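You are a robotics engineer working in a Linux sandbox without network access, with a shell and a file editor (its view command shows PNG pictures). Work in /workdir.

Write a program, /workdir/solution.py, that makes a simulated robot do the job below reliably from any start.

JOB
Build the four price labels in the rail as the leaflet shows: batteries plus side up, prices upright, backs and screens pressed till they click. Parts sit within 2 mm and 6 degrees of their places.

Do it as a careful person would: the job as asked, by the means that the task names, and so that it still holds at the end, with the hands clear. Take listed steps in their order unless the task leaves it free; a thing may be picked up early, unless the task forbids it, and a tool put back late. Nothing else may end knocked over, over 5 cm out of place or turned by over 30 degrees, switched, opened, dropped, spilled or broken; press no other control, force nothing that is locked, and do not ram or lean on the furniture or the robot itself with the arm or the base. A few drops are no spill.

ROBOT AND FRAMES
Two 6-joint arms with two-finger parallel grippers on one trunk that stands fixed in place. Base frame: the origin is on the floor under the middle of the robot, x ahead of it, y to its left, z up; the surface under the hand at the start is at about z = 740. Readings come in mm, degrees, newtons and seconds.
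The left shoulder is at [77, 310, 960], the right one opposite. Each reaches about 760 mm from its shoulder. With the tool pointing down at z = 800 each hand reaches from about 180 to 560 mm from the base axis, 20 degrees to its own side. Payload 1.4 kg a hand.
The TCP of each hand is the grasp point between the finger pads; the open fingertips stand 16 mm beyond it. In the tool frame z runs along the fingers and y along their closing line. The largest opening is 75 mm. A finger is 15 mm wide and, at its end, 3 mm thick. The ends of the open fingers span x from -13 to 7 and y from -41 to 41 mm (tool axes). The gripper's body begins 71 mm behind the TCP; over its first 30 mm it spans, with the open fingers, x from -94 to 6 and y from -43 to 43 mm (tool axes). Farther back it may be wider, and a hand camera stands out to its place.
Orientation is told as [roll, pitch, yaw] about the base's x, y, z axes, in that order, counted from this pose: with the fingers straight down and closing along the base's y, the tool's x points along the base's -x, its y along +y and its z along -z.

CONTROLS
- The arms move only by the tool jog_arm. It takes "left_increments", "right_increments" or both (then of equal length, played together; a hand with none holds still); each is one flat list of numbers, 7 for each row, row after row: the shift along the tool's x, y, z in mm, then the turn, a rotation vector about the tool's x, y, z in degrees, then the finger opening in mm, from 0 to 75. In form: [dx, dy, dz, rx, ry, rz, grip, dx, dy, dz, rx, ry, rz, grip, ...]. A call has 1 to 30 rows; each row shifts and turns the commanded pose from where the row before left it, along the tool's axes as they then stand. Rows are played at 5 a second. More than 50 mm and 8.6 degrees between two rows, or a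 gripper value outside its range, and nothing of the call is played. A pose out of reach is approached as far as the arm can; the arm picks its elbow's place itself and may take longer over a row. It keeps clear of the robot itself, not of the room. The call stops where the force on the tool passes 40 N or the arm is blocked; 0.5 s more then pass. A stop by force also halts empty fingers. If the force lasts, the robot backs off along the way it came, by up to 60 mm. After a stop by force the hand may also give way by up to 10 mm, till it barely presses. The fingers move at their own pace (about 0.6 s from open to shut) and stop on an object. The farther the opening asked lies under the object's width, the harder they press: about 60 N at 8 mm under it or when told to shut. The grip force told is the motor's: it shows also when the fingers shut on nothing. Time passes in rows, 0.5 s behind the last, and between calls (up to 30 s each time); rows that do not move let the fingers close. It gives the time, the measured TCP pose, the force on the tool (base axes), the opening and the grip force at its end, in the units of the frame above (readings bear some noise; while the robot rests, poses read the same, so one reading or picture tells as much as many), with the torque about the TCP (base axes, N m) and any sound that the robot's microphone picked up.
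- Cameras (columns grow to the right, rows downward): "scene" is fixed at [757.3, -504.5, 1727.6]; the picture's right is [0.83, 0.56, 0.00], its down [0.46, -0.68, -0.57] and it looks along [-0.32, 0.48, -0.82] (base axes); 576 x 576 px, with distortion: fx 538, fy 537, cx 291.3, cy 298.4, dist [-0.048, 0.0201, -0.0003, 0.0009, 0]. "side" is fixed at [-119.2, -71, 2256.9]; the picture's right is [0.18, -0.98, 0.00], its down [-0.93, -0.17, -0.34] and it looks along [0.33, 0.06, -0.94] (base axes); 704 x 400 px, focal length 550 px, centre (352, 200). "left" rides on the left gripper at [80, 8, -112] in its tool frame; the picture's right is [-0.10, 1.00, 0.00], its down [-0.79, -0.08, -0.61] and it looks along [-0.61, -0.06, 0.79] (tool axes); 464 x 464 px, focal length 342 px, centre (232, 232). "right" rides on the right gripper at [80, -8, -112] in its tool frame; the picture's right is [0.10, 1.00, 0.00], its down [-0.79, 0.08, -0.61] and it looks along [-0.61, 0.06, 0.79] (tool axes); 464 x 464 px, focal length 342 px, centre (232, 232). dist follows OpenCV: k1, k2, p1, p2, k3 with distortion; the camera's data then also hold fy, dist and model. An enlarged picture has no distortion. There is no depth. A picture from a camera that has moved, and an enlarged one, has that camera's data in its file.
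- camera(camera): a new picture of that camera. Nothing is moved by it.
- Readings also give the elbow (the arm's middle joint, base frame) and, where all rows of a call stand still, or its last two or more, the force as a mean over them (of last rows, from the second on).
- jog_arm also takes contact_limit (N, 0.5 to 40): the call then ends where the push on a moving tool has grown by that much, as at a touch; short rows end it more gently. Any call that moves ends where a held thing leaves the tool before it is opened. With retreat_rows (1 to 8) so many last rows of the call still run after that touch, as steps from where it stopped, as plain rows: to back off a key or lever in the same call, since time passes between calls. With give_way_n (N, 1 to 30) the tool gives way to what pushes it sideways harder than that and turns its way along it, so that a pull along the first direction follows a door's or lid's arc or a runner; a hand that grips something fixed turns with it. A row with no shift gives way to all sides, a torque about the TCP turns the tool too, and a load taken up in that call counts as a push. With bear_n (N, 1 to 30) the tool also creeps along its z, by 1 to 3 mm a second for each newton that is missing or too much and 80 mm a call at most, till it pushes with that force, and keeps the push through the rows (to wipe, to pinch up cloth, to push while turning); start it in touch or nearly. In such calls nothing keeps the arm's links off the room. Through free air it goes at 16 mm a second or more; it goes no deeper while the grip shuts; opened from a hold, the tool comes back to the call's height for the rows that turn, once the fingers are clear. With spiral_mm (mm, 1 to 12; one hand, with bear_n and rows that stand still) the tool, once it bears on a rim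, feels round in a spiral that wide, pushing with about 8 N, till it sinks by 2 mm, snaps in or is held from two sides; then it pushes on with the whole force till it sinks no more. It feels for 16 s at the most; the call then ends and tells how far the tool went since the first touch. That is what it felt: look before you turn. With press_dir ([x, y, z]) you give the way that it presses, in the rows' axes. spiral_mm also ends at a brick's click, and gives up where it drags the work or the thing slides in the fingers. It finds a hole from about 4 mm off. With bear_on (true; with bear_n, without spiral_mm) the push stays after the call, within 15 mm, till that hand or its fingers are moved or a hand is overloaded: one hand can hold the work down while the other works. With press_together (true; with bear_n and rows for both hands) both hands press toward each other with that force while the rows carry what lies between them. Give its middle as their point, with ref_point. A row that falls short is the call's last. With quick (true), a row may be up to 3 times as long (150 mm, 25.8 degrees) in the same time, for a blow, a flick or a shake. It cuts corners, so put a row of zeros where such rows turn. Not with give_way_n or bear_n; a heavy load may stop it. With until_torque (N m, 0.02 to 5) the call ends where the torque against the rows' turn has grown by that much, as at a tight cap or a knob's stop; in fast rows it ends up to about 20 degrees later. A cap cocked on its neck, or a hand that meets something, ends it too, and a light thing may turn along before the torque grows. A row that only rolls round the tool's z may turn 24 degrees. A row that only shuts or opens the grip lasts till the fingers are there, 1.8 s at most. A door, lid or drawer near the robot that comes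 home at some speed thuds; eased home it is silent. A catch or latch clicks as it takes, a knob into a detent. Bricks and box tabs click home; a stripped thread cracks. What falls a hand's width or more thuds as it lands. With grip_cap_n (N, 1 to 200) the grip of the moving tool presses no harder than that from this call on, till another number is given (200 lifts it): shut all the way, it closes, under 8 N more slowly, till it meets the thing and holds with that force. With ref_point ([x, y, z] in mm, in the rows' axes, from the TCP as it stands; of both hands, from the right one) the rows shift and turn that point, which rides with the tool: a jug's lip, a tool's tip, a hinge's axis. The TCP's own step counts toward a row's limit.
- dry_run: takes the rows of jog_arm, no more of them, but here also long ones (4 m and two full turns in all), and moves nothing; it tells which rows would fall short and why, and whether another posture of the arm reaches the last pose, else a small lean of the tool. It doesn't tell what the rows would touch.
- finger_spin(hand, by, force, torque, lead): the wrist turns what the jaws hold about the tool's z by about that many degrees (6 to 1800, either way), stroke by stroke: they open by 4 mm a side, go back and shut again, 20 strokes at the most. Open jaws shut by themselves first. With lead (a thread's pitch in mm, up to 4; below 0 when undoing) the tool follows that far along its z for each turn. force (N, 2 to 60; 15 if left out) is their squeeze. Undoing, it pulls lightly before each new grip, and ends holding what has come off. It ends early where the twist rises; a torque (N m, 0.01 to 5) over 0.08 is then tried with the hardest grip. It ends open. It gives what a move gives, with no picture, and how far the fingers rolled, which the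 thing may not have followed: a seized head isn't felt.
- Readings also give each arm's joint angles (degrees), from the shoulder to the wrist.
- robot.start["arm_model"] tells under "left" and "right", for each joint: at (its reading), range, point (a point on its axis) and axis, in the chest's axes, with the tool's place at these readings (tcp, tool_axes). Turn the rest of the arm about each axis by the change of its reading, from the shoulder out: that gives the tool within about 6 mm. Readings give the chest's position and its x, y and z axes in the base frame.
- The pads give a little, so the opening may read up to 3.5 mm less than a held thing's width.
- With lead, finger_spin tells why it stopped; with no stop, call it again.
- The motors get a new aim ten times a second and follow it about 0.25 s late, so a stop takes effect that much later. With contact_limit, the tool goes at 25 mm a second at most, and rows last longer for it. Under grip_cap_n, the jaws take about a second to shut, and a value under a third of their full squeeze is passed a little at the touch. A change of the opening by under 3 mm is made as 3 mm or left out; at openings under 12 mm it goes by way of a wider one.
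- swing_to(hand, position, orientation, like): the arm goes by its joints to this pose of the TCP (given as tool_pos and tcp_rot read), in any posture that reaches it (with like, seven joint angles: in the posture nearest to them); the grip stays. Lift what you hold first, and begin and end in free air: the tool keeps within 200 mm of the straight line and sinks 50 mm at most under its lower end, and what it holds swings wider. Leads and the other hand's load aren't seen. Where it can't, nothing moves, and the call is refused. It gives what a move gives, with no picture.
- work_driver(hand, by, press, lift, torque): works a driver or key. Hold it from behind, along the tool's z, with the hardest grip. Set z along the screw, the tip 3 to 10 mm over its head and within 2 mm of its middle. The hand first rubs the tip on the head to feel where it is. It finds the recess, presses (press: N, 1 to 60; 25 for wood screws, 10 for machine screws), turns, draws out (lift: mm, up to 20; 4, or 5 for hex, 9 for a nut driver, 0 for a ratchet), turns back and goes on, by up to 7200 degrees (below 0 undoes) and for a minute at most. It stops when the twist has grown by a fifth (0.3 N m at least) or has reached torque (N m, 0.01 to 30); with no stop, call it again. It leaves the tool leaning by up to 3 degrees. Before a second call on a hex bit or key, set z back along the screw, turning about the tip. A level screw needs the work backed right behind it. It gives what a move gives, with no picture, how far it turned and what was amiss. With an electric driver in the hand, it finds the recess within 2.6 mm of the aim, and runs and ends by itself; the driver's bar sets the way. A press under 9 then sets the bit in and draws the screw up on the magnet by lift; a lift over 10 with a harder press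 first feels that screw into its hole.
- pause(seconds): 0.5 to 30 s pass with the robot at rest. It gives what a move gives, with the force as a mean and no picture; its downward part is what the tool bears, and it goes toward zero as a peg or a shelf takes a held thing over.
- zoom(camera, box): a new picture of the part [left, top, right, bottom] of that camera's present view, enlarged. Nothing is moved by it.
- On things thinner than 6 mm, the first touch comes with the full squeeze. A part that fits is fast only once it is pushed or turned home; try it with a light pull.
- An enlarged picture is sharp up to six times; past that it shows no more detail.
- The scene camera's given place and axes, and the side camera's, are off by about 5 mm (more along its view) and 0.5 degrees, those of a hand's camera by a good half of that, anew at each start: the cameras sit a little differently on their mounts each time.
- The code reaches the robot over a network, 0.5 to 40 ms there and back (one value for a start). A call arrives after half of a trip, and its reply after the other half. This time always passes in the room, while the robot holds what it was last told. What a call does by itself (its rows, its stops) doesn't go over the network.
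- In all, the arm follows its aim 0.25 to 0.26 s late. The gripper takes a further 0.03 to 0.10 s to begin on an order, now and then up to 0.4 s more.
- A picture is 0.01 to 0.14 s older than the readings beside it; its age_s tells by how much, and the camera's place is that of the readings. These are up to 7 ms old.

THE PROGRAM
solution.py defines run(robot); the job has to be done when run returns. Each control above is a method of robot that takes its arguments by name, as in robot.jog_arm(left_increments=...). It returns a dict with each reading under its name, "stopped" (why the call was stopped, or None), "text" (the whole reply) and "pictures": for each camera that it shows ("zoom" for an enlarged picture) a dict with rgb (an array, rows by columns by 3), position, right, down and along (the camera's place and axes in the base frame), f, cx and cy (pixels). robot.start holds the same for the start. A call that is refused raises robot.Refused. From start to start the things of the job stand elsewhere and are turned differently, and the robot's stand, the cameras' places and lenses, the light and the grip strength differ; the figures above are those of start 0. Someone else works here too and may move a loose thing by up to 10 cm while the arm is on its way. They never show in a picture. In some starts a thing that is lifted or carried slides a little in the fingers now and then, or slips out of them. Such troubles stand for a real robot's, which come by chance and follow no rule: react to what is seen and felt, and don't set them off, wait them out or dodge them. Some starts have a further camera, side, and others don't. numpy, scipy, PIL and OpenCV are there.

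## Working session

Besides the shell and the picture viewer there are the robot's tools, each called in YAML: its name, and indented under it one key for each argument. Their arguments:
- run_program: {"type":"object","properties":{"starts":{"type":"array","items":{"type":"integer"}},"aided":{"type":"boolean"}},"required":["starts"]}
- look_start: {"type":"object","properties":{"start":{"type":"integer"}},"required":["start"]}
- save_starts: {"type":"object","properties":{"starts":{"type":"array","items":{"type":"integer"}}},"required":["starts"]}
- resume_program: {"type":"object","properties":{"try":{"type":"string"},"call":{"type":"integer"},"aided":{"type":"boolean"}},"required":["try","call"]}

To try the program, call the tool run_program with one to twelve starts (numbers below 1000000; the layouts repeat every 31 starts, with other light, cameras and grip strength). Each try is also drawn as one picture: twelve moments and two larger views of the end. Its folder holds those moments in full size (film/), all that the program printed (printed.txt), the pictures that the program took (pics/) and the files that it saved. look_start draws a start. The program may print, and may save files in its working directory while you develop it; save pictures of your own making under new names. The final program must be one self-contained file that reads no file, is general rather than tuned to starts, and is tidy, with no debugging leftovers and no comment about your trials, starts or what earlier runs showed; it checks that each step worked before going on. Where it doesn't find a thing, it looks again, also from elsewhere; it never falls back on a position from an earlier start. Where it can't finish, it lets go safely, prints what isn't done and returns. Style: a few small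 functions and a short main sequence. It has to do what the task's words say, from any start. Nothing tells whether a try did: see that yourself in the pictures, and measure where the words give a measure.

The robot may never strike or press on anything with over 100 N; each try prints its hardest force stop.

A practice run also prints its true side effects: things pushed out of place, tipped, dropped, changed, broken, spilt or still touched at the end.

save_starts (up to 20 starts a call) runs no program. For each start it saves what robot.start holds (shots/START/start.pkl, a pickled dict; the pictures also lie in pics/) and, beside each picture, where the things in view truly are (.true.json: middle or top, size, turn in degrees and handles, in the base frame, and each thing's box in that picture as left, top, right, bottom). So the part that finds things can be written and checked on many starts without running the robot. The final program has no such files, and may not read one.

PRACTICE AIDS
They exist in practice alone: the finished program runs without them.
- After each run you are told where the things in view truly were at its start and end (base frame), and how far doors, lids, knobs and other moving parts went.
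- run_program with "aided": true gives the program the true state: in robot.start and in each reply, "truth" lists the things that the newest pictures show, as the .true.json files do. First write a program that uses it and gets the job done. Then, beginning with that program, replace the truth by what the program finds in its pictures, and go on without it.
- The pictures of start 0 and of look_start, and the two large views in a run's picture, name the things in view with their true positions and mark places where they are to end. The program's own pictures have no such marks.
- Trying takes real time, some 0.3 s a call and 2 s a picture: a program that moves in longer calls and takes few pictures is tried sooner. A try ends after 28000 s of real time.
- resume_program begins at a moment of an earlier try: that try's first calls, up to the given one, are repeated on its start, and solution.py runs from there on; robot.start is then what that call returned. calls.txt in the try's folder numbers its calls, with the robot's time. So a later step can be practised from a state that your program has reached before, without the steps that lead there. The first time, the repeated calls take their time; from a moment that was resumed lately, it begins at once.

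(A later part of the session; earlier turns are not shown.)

```bash
cd /workdir; cat solution.py | sed -n 1,420p
```

```text
"""Build the four price labels in the rail: first the backs, then the batteries, then the screens."""
from contextlib import suppress
from functools import lru_cache
from itertools import product

import cv2
import numpy as np
from scipy.spatial import ConvexHull
from scipy.spatial.transform import Rotation


class Mishap(Exception):
    """A step did not come out as it should; the things named have to be looked for again."""

    def __init__(self, message, *lost):
        super().__init__(message)
        self.lost = lost


# ---------------------------------------------------------------- poses (4 x 4 matrices, mm)

def pose(axes=np.eye(3), place=(0, 0, 0)):
    T = np.eye(4)
    T[:3, :3], T[:3, 3] = axes, place
    return T


def shift(x=0, y=0, z=0):
    return pose(place=(x, y, z))


def turn(axis, degrees):
    i, j = {"x": (1, 2), "y": (2, 0), "z": (0, 1)}[axis]
    T, angle = np.eye(4), np.radians(degrees)
    T[i, i] = T[j, j] = np.cos(angle)
    T[j, i], T[i, j] = np.sin(angle), -np.sin(angle)
    return T


def inv(T):
    return pose(T[:3, :3].T, -T[:3, :3].T @ T[:3, 3])


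def apply(T, points):
    return points @ T[:3, :3].T + T[:3, 3]


def twist(v):
    """The pose of a shift and a rotation vector in degrees."""
    return pose(Rotation.from_rotvec(v[3:], degrees=True).as_matrix(), v[:3])


def untwist(T):
    return np.r_[T[:3, 3], Rotation.from_matrix(T[:3, :3]).as_rotvec(degrees=True)]


def heading(v):
    return np.degrees(np.arctan2(v[1], v[0]))


def apart(one, other):
    """The distance between two poses, seen from above."""
    return np.linalg.norm((one - other)[:2, 3])


def unit(v):
    return v / np.linalg.norm(v, axis=-1, keepdims=True)


def grid(*axes):
    return np.stack(np.meshgrid(*axes, indexing="ij"), -1).reshape(-1, len(axes)).astype(float)


def span(size):
    return -size / 2, size / 2


def box(length, width, low, high):
    return grid(span(length), span(width), (low, high))


def cylinder(radius, low, high, x=0):
    return np.array([(x + radius * np.cos(a), radius * np.sin(a), z)
                     for a in np.radians(range(0, 360, 12)) for z in (low, high)])


# ---------------------------------------------------------------- models of the things

class Shape:
    """Convex solids, each given as (corners, edge radius), with sample points along their edges."""

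    def __init__(self, solids, step=1.5):
        self.solids, self.corners = solids, np.vstack([corners for corners, _ in solids])
        self.planes, rows = [], []
        for index, (corners, radius) in enumerate(solids):
            hull = ConvexHull(corners)
            normals = hull.equations[:, :3]
            self.planes.append(np.unique(hull.equations.round(6), axis=0))
            for (face, corner), other in np.ndenumerate(hull.neighbors):
                one, two = normals[face], normals[other]
                if other > face and one @ two < 0.94:
                    a, b = corners[np.delete(hull.simplices[face], corner)]
                    count = max(1, int(np.linalg.norm(b - a) / step))
                    core = a - radius * (one + two) / (1 + one @ two)
                    rows += [np.r_[core + (b - a) * (k + 0.5) / count, unit(b - a), one, two, radius, index]
                             for k in range(count)]
        self.points, self.tangents, self.one, self.two, self.radius, self.solid = np.hsplit(
            np.array(rows), (3, 6, 9, 12, 13))

    def joined(self, other, place):
        return Shape(self.solids + [(apply(place, corners), radius) for corners, radius in other.solids])

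    def distance(self, points):
        return np.min([(points @ p[:, :3].T + p[:, 3]).max(1) for p in self.planes], 0)

    def hides(self, points, eye, margin, owner=-1):
        """Which of the points lie behind a solid, grown by the margin, other than their own."""
        hidden = np.zeros(len(points), bool)
        for index, planes in enumerate(self.planes):
            rate = (eye - points) @ planes[:, :3].T + 1e-9
            cross = (margin - points @ planes[:, :3].T - planes[:, 3]) / rate
            enter, leave = np.where(rate < 0, cross, 0).max(1), np.where(rate > 0, cross, 1).min(1)
            hidden |= (enter.clip(0, None) < leave.clip(None, 1)) & (owner != index)
        return hidden

    def outline(self, eye):
        """Where the edges show from this eye, and which of them face it."""
        ray, middle = unit(eye - self.points), unit(self.one + self.two)
        one, two = (ray * self.one).sum(1), (ray * self.two).sum(1)
        rim = unit(np.cross(self.tangents, ray))
        rim *= np.sign((rim * middle).sum(1, keepdims=True))
        return self.points + self.radius * np.where((one * two < 0)[:, None], rim, middle), np.maximum(one, two) > 0.02


TABLE = 740
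LABELS = {"green": (64, -150), "white": (88, -46), "red": (52, 52), "yellow": (76, 144)}  # length, place in the rail
POSTS = (-90, -30, 30, 90)  # along the battery board
POST_TOP = 16.8
TOP = {"back": 15, "battery": 5, "screen": 12}  # height of a part's upper face
WIDTH = {"back": 44, "battery": 24.5, "screen": 44}
SEAT = {"back": 16, "battery": 31, "screen": 31}  # height of its underside in the finished label
RIM = {"back": 6, "battery": 5, "screen": 6}  # height of the guides round its seat


def rail_shape():
    solids = [(box(400, 80, 0, 10), 2), (box(391.2, 57.8, 8, 16), 1.3)]
    wall = [(0.4, 16), (0.4, 20), (2.3, 22), (3.9, 22), (3.9, 16)]
    for (length, at), side in product(LABELS.values(), (1, -1)):
        solids.append((np.array([(at + x, side * (22 + d), z) for x in span(length + 8) for d, z in wall]), 0))
        solids.append((np.array([(at + side * (length / 2 + d), y, z) for y in span(45) for d, z in wall]), 0))
    return Shape(solids, 2)


def back_shape(length):
    rib = apply(shift(length / 2 - 4.9), np.r_[box(4, 38.2, 15, 19), box(4, 34.5, 19, 21)])
    clip = np.array([(x, y, z) for y in span(7.8) for x, z in ((12.55, 18), (14, 20), (15.5, 20), (15.5, 18))])
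    return Shape([(box(length + 0.1, 44.3, 0.3, 15), 1.5)] + [(apply(turn("z", a), rib), 0) for a in (0, 180)]
                 + [(apply(turn("z", a), clip), 0) for a in (-36, 0, 36, 144, 180, 216)])


def screen_shape(length):
    return Shape([(box(length, 44, 0, 12), 0.8)], 1)


def battery_shape():
    return Shape([(cylinder(12.3, 0.2, 4.9), 0.6)])


def board_shape():
    return Shape([(box(250, 36.3, 0, 7), 1.2)] + [(cylinder(8.5, 7, POST_TOP + 0.3, x), 0) for x in POSTS], 2)


def leaflet_shape():
    return Shape([(np.r_[box(420, 193, 0, 1), grid(span(420), [55], [262])], 0)], 5)


def fingers(gap, sections):
    """The corners of both fingers from sections of (z, least x, thickness)."""
    one = np.vstack([grid((x, 6.4), (gap / 2, gap / 2 + thickness), [z]) for z, x, thickness in sections])
    return [(one, 0), (one * (1, -1, 1), 0)]


FINGER = [(15.6, -4.7, 2.8), (-2, -20.2, 5.9), (-50, -55, 34)]


@lru_cache(None)
def hand_shape(gap):
    body, camera = grid((-90, 6), (-68, 68), (-96, -66)), grid((74, 102), (-16, 16), (-134, -106))
    return Shape(fingers(gap, FINGER[:2]) + fingers(gap, FINGER[1:]) + [(body, 0), (camera, 0)], 12)


class Thing:
    """Something on the table; its pose is that of the middle of its underside."""

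    def __init__(self, kind, shape, colour=None):
        self.kind, self.shape, self.colour = kind, shape, colour
        self.face = None  # how its upper face looked in the fingers
        self.put(None)

    def put(self, place, base=None):
        """Note its pose, None if that is not known, and the thing that it lies on, None for the table."""
        self.base, self.place = base, inv(base.pose) @ place if base else place

    @property
    def pose(self):
        if self.base is None:
            return self.place
        return None if self.base.pose is None else self.base.pose @ self.place

    @property
    def printed(self):
        """Whether it is a screen whose print has been noted; the print then tells its pose better than its edges."""
        return self.kind == "screen" and self.face is not None

    def __str__(self):
        return f"{self.colour} label's {self.kind}" if self.kind in TOP else self.kind


# ---------------------------------------------------------------- fitting models to pictures

ACROSS = np.array([[0, 1], [-1, 0]])  # turns a direction in a picture by a right angle


def bell(x, width):
    return np.exp(-0.5 * (x / width) ** 2)


def clarity(contrast):
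    return contrast ** 2 / (contrast ** 2 + 0.03 ** 2)


def nudged(place, pivot, change):
    return place @ shift(*pivot) @ twist(change) @ shift(*-pivot)


def sample(image, pixels):
    pixels = pixels.astype(np.float32)
    return cv2.remap(image, pixels[..., 0], pixels[..., 1], cv2.INTER_LINEAR, borderMode=cv2.BORDER_REPLICATE)


def camera_pose(picture):
    axes = Rotation.from_matrix(np.c_[picture["right"], picture["down"], picture["along"]])
    return pose(axes.as_matrix(), picture["position"])


class View:
    """A picture with its camera's pose and what stands in its way, as (shape, pose, margin)."""

    def __init__(self, picture, camera, blockers):
        self.rgb, self.focal, self.camera, self.blockers = picture["rgb"], picture["f"], camera, blockers
        self.centre = np.array([picture["cx"], picture["cy"]]) - 0.5
        self.soft = cv2.GaussianBlur(np.sqrt(self.rgb.astype(np.float32) / 255), (0, 0), 0.8)

    def pixels(self, points):
        seen = apply(inv(self.camera), points)
        return seen[..., :2] / np.maximum(seen[..., 2:], 1) * self.focal + self.centre

    def colours(self, points):
        return sample(self.rgb, self.pixels(points).reshape(len(points), -1, 2)).reshape(points.shape).astype(float)

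    def window(self, points):
        """The square part of the picture round these points."""
        pixels, size = self.pixels(points), np.array(self.rgb.shape[1::-1])
        side = np.clip(np.ptp(pixels, axis=0).max(), size.max() / 6, size.min())
        corner = np.clip((pixels.min(0) + pixels.max(0) - side) / 2, 0, size - side)
        return [int(value) for value in (*corner, *(corner + side))]

    def scale(self, point):
        return self.focal / np.linalg.norm(point - self.camera[:3, 3])

    def shows(self, points, but=None):
        pixels = self.pixels(points)
        shown = ((pixels > 2) & (pixels < np.array(self.rgb.shape[1::-1]) - 3)).all(-1)
        for shape, place, margin in self.blockers:
            if shape is not but:
                local = inv(place)
                shown[shown] = ~shape.hides(apply(local, points[shown]), apply(local, self.camera[:3, 3]), margin)
        return shown

    def edges(self, shape, place):
        """The visible edge points of a shape and their directions, in its own frame."""
        eye = apply(inv(place), self.camera[:3, 3])
        points, shown = shape.outline(eye)
        shown[shown] = self.shows(apply(place, points[shown]), shape)
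        shown[shown] = ~shape.hides(points[shown], eye, -0.15, shape.solid[shown, 0])
        return points[shown], shape.tangents[shown]

    def project(self, place, points, tangents):
        """The pixels of edge points, their directions and their shares of the edges' length in the picture."""
        pixels = self.pixels(apply(place, points))
        along = self.pixels(apply(place, points + 0.1 * tangents)) - pixels + 1e-9
        lengths = np.linalg.norm(along, axis=1)
        return pixels, unit(along), lengths / lengths.sum()

    def spaced_edges(self, shape, place):
        """As edges, but 250 of them that lie evenly spaced in the picture."""
        points, tangents = self.edges(shape, place)
        if len(points) < 12:
            return points[:0], tangents[:0]
        chosen = np.searchsorted(self.project(place, points, tangents)[2].cumsum(), np.linspace(0.002, 0.998, 250))
        return points[chosen], tangents[chosen]

    def crossings(self, pixels, along, reach):
        """Step by step on a line across each pixel: how far off the edge there lies, and its contrast."""
        steps, across = np.arange(-reach - 2, reach + 3), along @ ACROSS
        profile = sum(sample(self.soft, (pixels + k * along)[:, None] + steps[:, None] * across[:, None])
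                      for k in (-3, -1.5, 0, 1.5, 3)) / 5
        slope = np.linalg.norm(profile[:, 2:] - profile[:, :-2], axis=2)
        a, b, c = slope[:, :-2], slope[:, 1:-1], slope[:, 2:]
        peak = (b >= a) * (b > c)
        return steps[2:-2] + peak * 0.5 * (a - c) / np.minimum(a - 2 * b + c, -1e-6), peak * b

    def slopes(self, place, pivot, points, along):
        """By how many pixels the edges move sideways for each mm along and each degree about the pivot's axes."""
        moved = self.pixels(np.array([apply(nudged(place, pivot, e), points) for e in np.eye(7, 6) * 1e-3]))
        return ((moved[:6] - moved[6]) * (along @ ACROSS)).sum(2) / 1e-3


def refine(view, shape, guess, doubt, reaches=(3, 2, 1.4, 1, 0.7, 0.5, 0.5)):
    """Pull a shape's edges onto the picture's; gives its pose and the share of the edges that match."""
    prior, change, place, pivot = np.diag(1 / np.square(doubt)), np.zeros(6), guess, None
    for number, reach in enumerate(reaches):
        if number % 2 == 0:
            points, tangents = view.edges(shape, place)
        if len(points) < 12:
            return guess, 0
        pivot = points.mean(0) if pivot is None else pivot
        reach = max(1.3, reach * view.scale(apply(guess, pivot)))
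        pixels, along, share = view.project(place, points, tangents)
        offsets, contrast = view.crossings(pixels, along, int(2 * reach) + 1)
        nearest = np.arange(len(points)), (contrast / (contrast + 0.04) * bell(offsets, reach)).argmax(1)
        offset, weight = offsets[nearest], clarity(contrast[nearest]) * share * len(share)
        slopes, step = view.slopes(place, pivot, points, along), np.zeros(6)
        for _ in range(4):
            trust = weight / (1 + ((offset - step @ slopes) / (0.6 * reach)) ** 2) ** 2 / (1.5 * reach) ** 2
            step = np.linalg.solve(slopes * trust @ slopes.T + prior, slopes @ (trust * offset) - prior @ change)
        change += step
        place = nudged(guess, pivot, change)
    return place, np.mean(weight * bell(offset - step @ slopes, 0.6 * reach))


def search(view, shape, guess, reach, turns, step, keep=5):
    """The likeliest poses of a shape when it is slid in its own plane and turned by each of the turns."""
    points, tangents = view.spaced_edges(shape, guess)
    if len(points) == 0:
        return []
    pivot = shift(*points.mean(0))
    gx, gy = cv2.Sobel(view.soft, -1, 1, 0) / 4, cv2.Sobel(view.soft, -1, 0, 1) / 4
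    grain = np.stack([(gy * gy - gx * gx).sum(2), -2 * (gx * gy).sum(2)], -1)
    grain /= (gx * gx + gy * gy).sum(2, keepdims=True) + 0.04 ** 2
    grain = cv2.GaussianBlur(grain, (0, 0), max(0.7, 0.6 * step * view.scale((guess @ pivot)[:3, 3])))
    steps = np.arange(-reach, reach + step / 2, step)
    slides, found = grid(steps, steps, [0]), []
    for turned in turns:
        place = guess @ pivot @ turned @ inv(pivot)
        dx, dy = view.project(place, points, tangents)[1].T
        pixels = view.pixels(apply(place, points) + (slides @ place[:3, :3].T)[:, None])
        score = (sample(grain, pixels) * np.c_[dx * dx - dy * dy, 2 * dx * dy]).sum((1, 2)).reshape(len(steps), -1)
        peaks = np.flatnonzero(score == cv2.dilate(score, np.ones((3, 3))))
        found += [(score.flat[k], place @ shift(*slides[k])) for k in peaks]
    return [place for _, place in sorted(found, key=lambda item: -item[0])[:keep]]


def yaws(most, step=2.5):
    return [turn("z", a) for a in np.arange(-most, most + step / 2, step)]


LOOSE = (8, 8, 8, 4, 4, 4)  # doubts about a pose: mm along and degrees about its axes
FLAT = (10, 10, 3, 0.1, 0.1, 4)
CLOSE = (1.4, 1, 0.7, 0.5, 0.5)  # how far to look for edges, round by round, when a pose is nearly known


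def fit(view, shape, guess, reach=0, turns=(np.eye(4),), doubt=LOOSE, step=1.2):
    starts = search(view, shape, guess, reach, turns, step) if reach else [guess]
    return best([(guess, 0)] + [refine(view, shape, start, doubt) for start in starts])


def best(fits):
    return max(fits, key=lambda result: result[1])


def refit(view, shape, place, doubt, reach=60):
    """Fit once more from hundreds of poses round about, in case a first fit has caught neighbouring edges."""
    points, tangents = view.spaced_edges(shape, place)
    if len(points) == 0:
        return place, 0
    pivot, rows, prior = points.mean(0), np.arange(len(points)), np.diag(1 / np.square(doubt))
    pixels, along, _ = view.project(place, points, tangents)
    (offsets, contrast), slopes = view.crossings(pixels, along, reach), view.slopes(place, pivot, points, along)
    spread = np.linalg.inv(slopes @ slopes.T / len(points) / (6 * view.scale(apply(place, pivot))) ** 2 + 2 * prior)
    changes = np.random.default_rng(0).multivariate_normal(np.zeros(6), spread, 300)
    for blur in (8, 6, 4, 3, 2, 1.5, 1):
        pulls = clarity(contrast)[:, None] * bell(offsets[:, None] - np.arange(-reach, reach + 1)[:, None], blur)
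        strongest, strength = pulls.argmax(2), pulls.max(2) / blur ** 2
        for _ in range(3):
            at = rows, np.rint(changes @ slopes).clip(-reach, reach).astype(int) + reach
            weighted, aims = strength[at][:, None] * slopes, offsets[rows, strongest[at]]
            changes = np.linalg.solve(weighted @ slopes.T + prior, weighted @ aims[..., None])[..., 0]
    distinct = []
    for change in changes[np.argsort(-strength[at].sum(1))]:
        if len(distinct) < 5 and all(np.std((change - other) @ slopes) > 1 for other in distinct):
            distinct.append(change)
    return best(refine(view, shape, nudged(place, pivot, change), doubt, (1, 0.7, 0.5, 0.5)) for change in distinct)


def follow(view, shape, guess, reach, doubt):
    """The best fit within about this reach of a guess; one that lies farther along has to be clearly better."""
    found = fit(view, shape, guess, reach, yaws(10 * (reach > 20 and doubt[5] > 1)), doubt)
    fits = refine(view, shape, guess, doubt, CLOSE), found, refit(view, shape, found[0], doubt)
    return max(fits, key=lambda result: result[1] + 0.15 * bell((inv(guess) @ result[0])[0, 3], reach))


# ---------------------------------------------------------------- recognising things

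PAINTS = {"green": (-0.65, 0.8), "red": (1, 0.17), "yellow": (0.19, 1.2), "wood": (0.16, 0.26)}  # log of r/g and g/b
CELL, GRAIN = 3, 0.4  # mm between the samples of the table, and of a part's face
LIKENESS = 0.75  # two views of one print are more alike than this
FIELD = np.dstack(np.meshgrid(range(150, 850, CELL), range(-640, 660, CELL), [TABLE + 10])).astype(float)
```

```bash
cd /workdir; sed -n 420,860p solution.py
```

```text
def patches(view):
    """The patches of each paint on the table, as (paint, pose, length, width)."""
    shown = view.shows(FIELD)
    if not shown.any():
        return []
    logs = np.log(view.colours(FIELD) + 6)
    logs = (logs - np.median(logs[shown], 0)) * shown[..., None]
    tint, light = -np.diff(logs), np.clip(128 + 60 * logs.mean(2), 0, 255).astype(np.uint8)
    strength, found = np.linalg.norm(tint, axis=2), []
    masks = {name: (tint @ unit(np.array(paint)) > 0.975 * strength) & (strength > (0.18 if name == "wood" else 0.25))
             for name, paint in PAINTS.items()}
    masks["white"] = (light > cv2.medianBlur(light, 51) + 15.0) & (strength < 0.12)
    for name, mask in masks.items():
        mask = cv2.morphologyEx(mask.astype(np.uint8), cv2.MORPH_CLOSE, np.ones((3, 3)))
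        for contour in cv2.findContours(mask, cv2.RETR_EXTERNAL, cv2.CHAIN_APPROX_SIMPLE)[0]:
            middle, (a, b), angle = cv2.minAreaRect(FIELD[contour[:, 0, 1], contour[:, 0, 0], :2].astype(np.float32))
            found.append((name, shift(*middle, TABLE) @ turn("z", angle + 90 * (a < b)), max(a, b), min(a, b)))
    return found


def could_be(thing, paint, length, width):
    """Whether a patch has the paint and about the size of a thing."""
    if thing.kind == "battery":
        return paint == "white" and 12 < width and length < 42
    if thing.kind == "board":
        return paint == "wood" and 150 < length < 300 and 20 < width < 80
    if thing.kind in TOP:
        return paint == thing.colour and 40 < length < 130 and 30 < width < 100
    return thing.kind == "rail" and paint is None


def sweep(view, shape, x, headings):
    """The best fit of a large thing anywhere in front of the robot."""
    return best(fit(view, shape, shift(x, 0, TABLE) @ turn("z", a), 190, yaws(15, 3), FLAT, 5) for a in headings)


def rim_paint(view, part, place):
    """The colour of a back's or screen's upper face along its long sides."""
    points = grid(np.linspace(-0.3, 0.3, 15) * LABELS[part.colour][0], span(38.5), [TOP[part.kind]])
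    tint = -np.diff(np.log(np.median(view.colours(apply(place, points)), 0) + 6))
    return min(LABELS, key=lambda name: np.linalg.norm(tint - np.array(PAINTS.get(name, (0, 0))) / 2))


def lettering(view, place):
    """How dark a screen's price is on its paper, and how much more the print looks upright than upside down."""
    rows = np.arange(-16, 16.1, 0.5)
    grey = view.colours(apply(place, grid(range(-11, 12), rows, [TOP["screen"]]))).mean(1).reshape(-1, len(rows))
    ink = 1 - grey.mean(0) / np.percentile(grey, 90)
    lines = sum(1.0 * (low <= rows) * (rows <= high) for low, high in ((-14.5, -10.5), (-7.5, 5.5), (7.5, 15)))
    return ink[np.abs(rows) < 5].mean(), ink @ (lines - lines[::-1]) / np.abs(lines - lines[::-1]).sum()


def plus_sign(view, place):
    """How much darker a battery's upper face is near its middle than round it."""
    points = grid(np.arange(-9, 9, 0.3), np.arange(-9, 9, 0.3), [TOP["battery"]])
    grey, radius = view.colours(apply(place, points)).sum(1), np.hypot(*points[:, :2].T)
    return 1 - np.percentile(grey[radius < 4], 10) / np.median(grey[(6 < radius) & (radius < 9)])


def face(view, part, place, margin=0):
    """The fine pattern on a part's upper face and a margin round it, as a picture of unit norm."""
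    x, y = (GRAIN * np.arange(-count, count + 1) for count in (0.7 * part.shape.corners.max(0)[:2] + margin) // GRAIN)
    grey = view.colours(apply(place, grid(x, y, [TOP[part.kind]]).reshape(len(x), -1, 3))).sum(2)
    pattern = cv2.GaussianBlur(grey, (0, 0), 1) - cv2.GaussianBlur(grey, (0, 0), 4)
    return (pattern / (np.linalg.norm(pattern) + 1e-9)).astype(np.float32)


def trace(view, part, guess, reach, turns, doubt):
    """The pose near a guess at which a part shows the face that was noted for it, and how alike the two are."""
    top, found = np.array([0, 0, TOP[part.kind]]), []
    for turned in turns:
        start = guess @ shift(*top) @ turned @ shift(*-top)
        score = cv2.matchTemplate(face(view, part, start, reach), part.face, cv2.TM_CCOEFF_NORMED)
        cells = np.unravel_index(score.argmax(), score.shape) - np.array(score.shape) // 2
        found.append((start @ shift(*GRAIN * cells), score.max()))
    start, change, prior = best(found)[0], np.zeros(6), np.diag(0.01 ** 2 / np.square(doubt))
    probes = np.diag([0.2, 0.2, 1, 1, 1, 1])
    probes[2, :3] = unit(top - apply(inv(start), view.camera[:3, 3]))  # along the line of sight, where little shows
    for _ in range(8):
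        faces = np.array([face(view, part, nudged(start, top, change + e)).ravel() for e in (*probes, *-probes, 0)])
        slopes, miss = np.linalg.solve(probes, faces[:6] - faces[6:12]) / 2, part.face.ravel() - faces[12]
        change += np.linalg.solve(slopes @ slopes.T + prior, slopes @ miss - prior @ change)
    return nudged(start, top, change), np.vdot(faces[12], part.face)


def resembles(view, part, place):
    """Whether there is at this pose what the part has on top: a plus sign, or its colour and a screen's print."""
    if part.kind == "battery":
        return plus_sign(view, place) > 0.15
    lettered = abs(lettering(view, place)[1]) > 0.06
    return rim_paint(view, part, place) == part.colour and (lettered or part.kind == "back")


def measure(view, part, guess, reach, turns, doubt):
    """A part's pose near a guess, by a screen's print once that is noted, else by the edges; None if not there."""
    if part.printed:
        place, likeness = trace(view, part, guess, reach, turns, doubt)
        return place if likeness > LIKENESS else None
    place, match = fit(view, part.shape, guess, reach, turns, doubt)
    return place if match > (0.52 if part.kind == "back" else 0.45) and resembles(view, part, place) else None


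def recognise(view, thing, guess, doubt):
    """The pose of a thing near a guess, face up and the right way round; None if it is not there."""
    if thing.kind == "rail":
        fits = [fit(view, thing.shape, guess @ turn("z", a), 15, yaws(2.5), doubt, 2) for a in (0, 180)]
        (_, other), (place, match) = sorted(fits, key=lambda result: result[1])
        return place if match > max(0.42, other + 0.05) else None
    if thing.kind == "board":
        place, match = fit(view, thing.shape, guess, 30, yaws(5), doubt, 2)
        return place @ turn("z", 180 * (place[1, 0] > 0)) if match > 0.5 else None
    if thing.kind == "battery":
        place, match = fit(view, thing.shape, guess, 16, doubt=doubt)
        return place if match > 0.55 and resembles(view, thing, place) else None
    place, match = fit(view, thing.shape, guess, 16, yaws(90, 5), doubt, 2)
    dark, upright = lettering(view, place)
    if match > 0.55 and resembles(view, thing, place) and (dark > 0.28) == (thing.kind == "screen"):
        return place @ turn("z", 180 * (thing.kind == "screen" and upright < 0))
    return None


class Camera:
    """A camera that stands apart from the hands."""
    doubt = FLAT

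    def __init__(self, robot, name):
        self.robot, self.name = robot, name

    def look(self, things=(), window=None):
        """A view through the camera, or through a window of its picture."""
        reply = self.robot.zoom(camera=self.name, box=window) if window else self.robot.camera(camera=self.name)
        picture, = reply["pictures"].values()
        blockers = [(thing.shape, thing.pose, 0.5) for thing in things if thing.pose is not None]
        return View(picture, camera_pose(picture), blockers)


# ---------------------------------------------------------------- the arms

DOWN = turn("y", 180)  # the tool pointing down
SHOULDERS = {"left": (60, 300, 960), "right": (60, -300, 960)}
# The joints: base, shoulder, elbow, wrist pitch, wrist roll and spin, each with its place and axis.
LINKS = [((0, 0, 0), "z"), ((20, 0, 0), "y"), ((0, 0, 264), "y"),
         ((-60, 0, 245), "y"), ((0, 0, 74), "x"), ((0, 0, 0), "z")]
FLANGE = shift(44, 0, 166.3)
LIMITS = np.array([(-120, -80, 40, -82, -82, -110), (120, 110, 165, 82, 82, 110)])
WRIST = grid((-105, -35, 33), (-32, 32), (-32, 32, 70))[[0, 1, 3, 4, *range(6, 18)]]  # in the frame of the roll joint
# What an arm has to keep clear of: the robot's deck, both shoulders and the other hand at its home.
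ROBOT = {hand: Shape([(grid((-200, 163), (-430, 430), (TABLE, 875)), 0),
                      *((grid((0, 125), (y - 40, y + 40), (TABLE, 1070)), 0) for y in (300, -300)),
                      (grid((110, 365), (-side * 245, -side * 420), (945, 1300)), 0)], 500)
         for hand, side in (("left", 1), ("right", -1))}
STIFFNESS = np.array([24.4, 24.4, 24.4, 3.05, 3.05, 3.05])  # N mm of work for each degree, per degree of lead
FRICTION = np.array([0.3, 1.3, 0.7, 0.9, 0.65, 0.8])  # degrees by which a turning joint trails its aim
RISE = 20  # how far over a pose an approach to it begins
SIDESTEP = np.array([0.6, 0, 1.5, -1.5, 1.3, -1.3])  # keeps every joint turning during an approach


def frames(hand, joints):
    chain = [shift(*SHOULDERS[hand])]
    for (place, axis), angle in zip(LINKS, joints):
        chain.append(chain[-1] @ shift(*place) @ turn(axis, angle))
    return chain[1:] + [chain[-1] @ FLANGE]


def forward(hand, joints):
    return frames(hand, joints)[-1]


def inverse(hand, tool):
    wrist = (tool @ inv(FLANGE))[:3, 3] - SHOULDERS[hand]
    base = heading(wrist)
    pitch, roll, spin = Rotation.from_matrix((turn("z", -base) @ tool)[:3, :3]).as_euler("YXZ", degrees=True)
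    out, up = np.hypot(*wrist[:2]) - 20 - 74 * np.sin(np.radians(pitch)), wrist[2] - 74 * np.cos(np.radians(pitch))
    upper, fore = 264, np.hypot(60, 245)
    bend = np.arccos(np.clip((out ** 2 + up ** 2 - upper ** 2 - fore ** 2) / (2 * upper * fore), -1, 1))
    shoulder = heading((up, out)) - heading((upper + fore * np.cos(bend), fore * np.sin(bend)))
    elbow = np.degrees(bend) + heading((245, 60))
    return np.array([base, shoulder, elbow, pitch % 360 - shoulder - elbow, roll, spin])


def jacobian(hand, joints, point):
    """The motion of a point on the tool (mm and degrees) for a degree of each joint."""
    axes = [(T[:3, "xyz".index(axis)], T[:3, 3]) for T, (_, axis) in zip(frames(hand, joints), LINKS)]
    return np.array([np.r_[np.radians(np.cross(axis, point - origin)), axis] for axis, origin in axes]).T


def hull(hand, tool, gap):
    """Points all over the hand and the wrist."""
    return np.r_[apply(tool, hand_shape(round(gap)).points), apply(frames(hand, inverse(hand, tool))[4], WRIST)]


def error_spread(hand):
    """The covariance of an arm's errors: the joints' offsets, and a shift that undoes them straight ahead of it."""
    ahead = shift(400, SHOULDERS[hand][1], 800) @ DOWN
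    causes = np.diag([0.7, 0.7, 0.7, 4, 2, 4, 6, 6, 4])
    causes[6:, :6] = -jacobian(hand, inverse(hand, ahead), ahead[:3, 3])[:3] @ causes[:6, :6]
    return causes @ causes.T


class Arm(Camera):
    """One arm with its camera, driven in joint angles so that the joints' friction and give can be made up for."""
    doubt = (10, 10, 20, 4, 4, 4)

    def __init__(self, robot, hand):
        super().__init__(robot, hand)
        self.hand, self.gap, self.clicks = hand, 75, 0
        self.held = None  # the pose of the part in the fingers
        self.error, self.sightings = np.zeros(9), []  # what the joints' and the tool's readings lack, and the evidence
        self.trail = np.zeros(6)  # how far the aim leads the joints
        self.sag = np.zeros(6)  # the part of that lead which is not friction
        self.note(robot.start)
        self.aim, self.goal, self.adrift, self.fault = self.read, self.joints, True, None
        self.mount = inv(self.read) @ camera_pose(robot.start["pictures"][hand])

    def note(self, reply):
        self.reply, self.opening = reply, reply[self.hand + "_finger_gap"]
        axes = Rotation.from_euler("xyz", reply[self.hand + "_tcp_rot"], degrees=True).as_matrix()
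        self.read = pose(axes, reply[self.hand + "_tool_pos"]) @ DOWN
        self.joints = inverse(self.hand, self.read)
        sounds = reply.get("text", "").partition("heard:")[2]
        self.clicks += sounds.count("snap") - sounds.count("pop")

    def tool_at(self, joints):
        return shift(*self.error[6:]) @ forward(self.hand, joints + self.error[:6])

    def joints_for(self, tool):
        return inverse(self.hand, shift(*-self.error[6:]) @ tool) - self.error[:6]

    @property
    def pose(self):
        return self.tool_at(self.joints)

    def leeway(self, tool):
        """By how many degrees the joints stay within their limits, or by how many mm the hand stays off the robot."""
        joints = self.joints_for(tool)
        spare = min((joints - LIMITS[0]).min(), (LIMITS[1] - joints).min())
        if spare < -10:
            return spare
        return min(spare, ROBOT[self.hand].distance(hull(self.hand, forward(self.hand, joints), 60)).min())

    def swing(self, tool):
        """Let the robot find its own way to a pose, after which the aim is known."""
        joints = self.joints_for(tool)
        aim, sign = forward(self.hand, joints), np.sign(SHOULDERS[self.hand][1])
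        like = [-sign * joints[0], joints[1], 0, joints[2], joints[3], 90 - sign * joints[4], -sign * joints[5]]
        angles = Rotation.from_matrix((aim @ DOWN)[:3, :3]).as_euler("xyz", degrees=True)
        try:
            self.note(self.robot.swing_to(hand=self.hand, position=aim[:3, 3].tolist(), orientation=angles.tolist(),
                                          like=[float(a) for a in like]))
        except self.robot.Refused:
            return self.move(tool)
        self.adrift = bool(self.reply["stopped"])
        self.aim, self.goal = (self.read, self.joints) if self.adrift else (aim, joints)

    def jog(self, rows, **options):
        try:
            self.note(self.robot.jog_arm(**{self.hand + "_increments": rows}, **options))
            self.fault = self.reply["stopped"] or "out of reach" in self.reply["text"] and "fell short"
        except self.robot.Refused as refusal:
            self.fault = f"would not move: {refusal}"
        if self.fault or options:
            self.aim, self.goal, self.adrift = self.read, self.joints, True

    def play(self, aims):
        """Send the joints' aims as rows."""
        rows = []
        for joints in aims:
            target = forward(self.hand, joints)
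            way = untwist(inv(self.aim) @ target)
            count = int(max(np.linalg.norm(way[:3]) / 48, np.linalg.norm(way[3:]) / 8.3)) + 1
            for left in range(count, 0, -1):
                step = untwist(inv(self.aim) @ target) / left
                self.aim = self.aim @ twist(step)
                rows += [*step.tolist(), float(self.gap)]
        for first in range(0, len(rows), 210):
            self.jog(rows[first:first + 210])
            if self.fault:
                raise Mishap(f"the {self.hand} arm {self.fault}")

    def lead(self, path):
        """The aims that make the joints follow a path against their friction."""
        aims = []
        for joints in path:
            way, self.goal = joints - self.goal, joints
            friction = FRICTION + [0, (joints[1] - 42) / 45, 0, 0, 0, 0]  # the shoulder's grows with its load
            self.trail = np.where(np.abs(way) > 0.05, np.sign(way) * friction + self.sag, self.trail)
            aims.append(joints + self.trail)
        return aims

    def line(self, start, end, step):
        """Joint angles along the TCP's straight way between two poses, eased in and out."""
        first, last = self.joints_for(start), self.joints_for(end)
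        way = (end - start)[:3, 3]
        count = int(max(np.linalg.norm(way) / step, np.abs(last - first).max() / 7)) + 2
        shares = np.cumsum([1] + [2] * (count - 2) + [1]) / (2 * count - 2)
        return [self.joints_for(pose(self.tool_at(first + share * (last - first))[:3, :3], start[:3, 3] + share * way))
                for share in shares]

    def move(self, tool, step=20, force=0):
        """Go straight to a pose, bearing down with so many newtons on the way."""
        self.play([aim + self.give(force) for aim in self.lead(self.line(self.tool_at(self.goal), tool, step))])

    def approach(self, tool):
        """Come down onto a pose, always the same way, so that what is missed once is made up for next time."""
        if np.abs(self.sag).max() > 3:  # joints don't sag so much, so the aim is not where it is thought to be
            self.sag = np.zeros(6)
            self.swing(shift(z=RISE) @ tool)
        start, end = self.joints_for(shift(z=RISE) @ tool), self.joints_for(tool)
        start += SIDESTEP * (-1 if start[2] < end[2] else 1) ** np.array([0, 0, 1, 1, 0, 0])
        self.goal = self.joints
        self.play(self.lead(self.line(self.pose, self.tool_at(start), 20) + list(np.linspace(start, end, 6))))
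        miss = 0.7 * (end - self.joints).clip(-1.5, 1.5)
        self.sag, self.trail = self.sag + miss, self.trail + miss

    def give(self, force):
        """By how much the joints' aim has to lead them for a downward push of so many newtons."""
        return -force * jacobian(self.hand, self.joints, self.read[:3, 3])[2] / STIFFNESS

    def push(self, stages):
        """Go on through stages of (pose, downward force in N)."""
        self.play([self.joints_for(tool) + self.trail + self.give(force) for tool, force in stages])
        self.goal = self.joints_for(stages[-1][0])

    def press(self, tool, most, clicks):
        """Press ever harder at this pose until so many clicks are heard, then ease off."""
        clicks += self.clicks
        with suppress(Mishap):  # where the arm can press no harder, the robot itself ends the push
            for force in range(16, most + 1, 6):
                if self.clicks < clicks:
                    self.push([(tool, force - 3), (tool, force), (tool, force)])
            self.push([(tool, 8), (tool, 0)])

    def feel(self, force):
        """Press straight down, feeling round in a spiral for as long as the held part stands on a rim."""
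        clicks = self.clicks
        self.jog([0, 0, 0, 0, 0, 0, self.gap], bear_n=force, spiral_mm=4, press_dir=(-self.pose[2, :3]).tolist())
        if not self.fault and self.clicks == clicks:  # then some of the push is left
            self.aim = forward(self.hand, self.joints + self.give(10))

    def relax(self):
        """Stop pushing, so that the hand stays where it is when the fingers open."""
        self.goal, self.trail = self.joints, self.trail / 2
        self.play([self.goal + self.trail])

    def grip(self, gap):
        self.gap = gap
        self.jog([0, 0, 0, 0, 0, 0, float(gap)] * 3)

    def holds(self, width):
        return abs(self.opening - width + 1) < 3.5

    def level(self, seen, expected, doubt):
        """Estimate the arm's errors anew, now that a thing has been seen at one pose and expected at another."""
        before = self.pose
        slopes = np.c_[jacobian(self.hand, self.joints + self.error[:6], seen[:3, 3] - self.error[6:]), np.eye(6, 3)]
        miss = np.r_[(expected - seen)[:3, 3], untwist(expected @ inv(seen))[3:]]
        self.sightings.append(np.c_[slopes, miss + slopes @ self.error] / np.array(doubt)[:, None])
        rows, misses = np.hsplit(np.vstack(self.sightings), [9])
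        weight = fresh = np.repeat(0.1 + 0.7 ** np.arange(len(self.sightings))[::-1], 6)[:, None]
        for _ in range(8):
            error = np.linalg.solve(rows.T @ (weight * rows) + np.linalg.inv(error_spread(self.hand)),
                                    rows.T @ (weight * misses))
            weight = fresh / (1 + ((misses - rows @ error) / 2) ** 2)
        self.error = error[:, 0]
        return self.pose @ inv(before)

    def look(self, things=(), window=None):
        view = super().look(things, window)
        view.camera = self.pose @ self.mount
        view.blockers.append((Shape(hand_shape(round(self.opening)).solids[:5], 500), self.pose, 1.5))
        return view

    def calibrate(self):
        """Find where the camera truly sits from the fingertips in its pictures, at three openings."""
        shots, ray = [], np.array([0, 0, 10]) - self.mount[:3, 3]
        for gap in (20, 42, 62):
            self.grip(gap)
            view = self.look(window=[100, 80, 364, 344])
            view.camera = self.mount
            view.blockers = [(Shape(fingers(self.opening, [(-1.5, -20, 6), (-3, -20, 6)]), 50), np.eye(4), 1)]
            shots.append((view, Shape(fingers(self.opening, FINGER[:2]), 0.5)))
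        places = [fit(*shot, shift(*depth * ray), 10, doubt=(8, 8, 8, 0.4, 0.2, 0.4), step=0.8)[0]
                  for shot in shots for depth in (-0.06, -0.03, 0, 0.03, 0.06)]
        place, match = best((place, np.mean([refine(*shot, place, [0.01] * 6, [0.5])[1] for shot in shots]))
                            for place in places)
        if match > 0.3:
            self.mount = inv(place) @ self.mount


# ---------------------------------------------------------------- the job

TIPS = {"back": 9.5, "battery": 0, "screen": 4.5}  # height of the fingertips over a part's underside in a grasp
ALIKE = {"back": (0, 180), "battery": range(0, 360, 15), "screen": (0,)}  # turns that leave a part the same
TILTS = (0, 10, 20, 30, 40, -10, -20)
WINDOW = [82, 20, 382, 320]  # the part of a hand's picture round the fingertips
HOVER = 30
# The doubts about a thing's pose before and after a close look at it.
DOUBTS = {"back": (LOOSE, (4, 4, 1.5, 0.7, 0.7, 1)), "screen": (LOOSE, (4, 4, 1.5, 0.7, 0.7, 1)),
          "rail": ((8, 8, 8, 1.5, 1.5, 4), (4, 4, 1.5, 0.7, 0.7, 1)),
          "board": ((8, 8, 8, 1, 1, 4), (4, 4, 1.5, 1, 1, 1)),
          "battery": ((8, 8, 4, 0.03, 0.03, 0.03), (4, 4, 3, 20, 20, 20))}
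OUTLOOKS = [(255, 320, 15, 10), (330, 320, 15, 20), (270, 110, -20, 0), (330, 110, -20, 20)]  # x, y, yaw, tilt


def grasp(kind, side, tilt):
    """The tool's pose in the frame of a part that it holds across its width."""
    tool = turn("z", side) @ turn("y", -tilt) @ DOWN @ shift(-2, 0, -12)
    return shift(z=TIPS[kind] - apply(tool, grid((-5, 7), [0], [16]))[:, 2].min()) @ tool


def flat(place):
    return shift(*place[:2, 3], TABLE) @ turn("z", heading(place[:2, 0]))


def outlook(arm, x, y, yaw, tilt):
    """A pose high over the arm's own side of the table; the first of the outlooks is its home."""
    side = np.sign(SHOULDERS[arm.hand][1])
    return shift(x, side * y, TABLE + 230) @ turn("z", side * yaw) @ turn("y", -tilt) @ DOWN


def home(arm):
    return outlook(arm, *OUTLOOKS[0])


def at_home(arm):
    return np.linalg.norm((arm.pose - home(arm))[:3, 3]) < 30


class Bench:
    """The table with all that is known to be on it, and the steps of the work."""

    def __init__(self, robot):
        self.arms = [Arm(robot, hand) for hand in SHOULDERS]
        self.cameras = [Camera(robot, name) for name in ("scene", "side") if name in robot.start["pictures"]]
        self.rail, self.board = Thing("rail", rail_shape()), Thing("board", board_shape(), "wood")
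        self.leaflet = Thing("leaflet", leaflet_shape())
        self.parts = ([Thing("back", back_shape(length), colour) for colour, (length, _) in LABELS.items()]
                      + [Thing("battery", battery_shape(), colour) for colour in LABELS]
                      + [Thing("screen", screen_shape(length), colour) for colour, (length, _) in LABELS.items()])
        self.things = [self.rail, self.board, self.leaflet] + self.parts  # all but the parts that are built in
```

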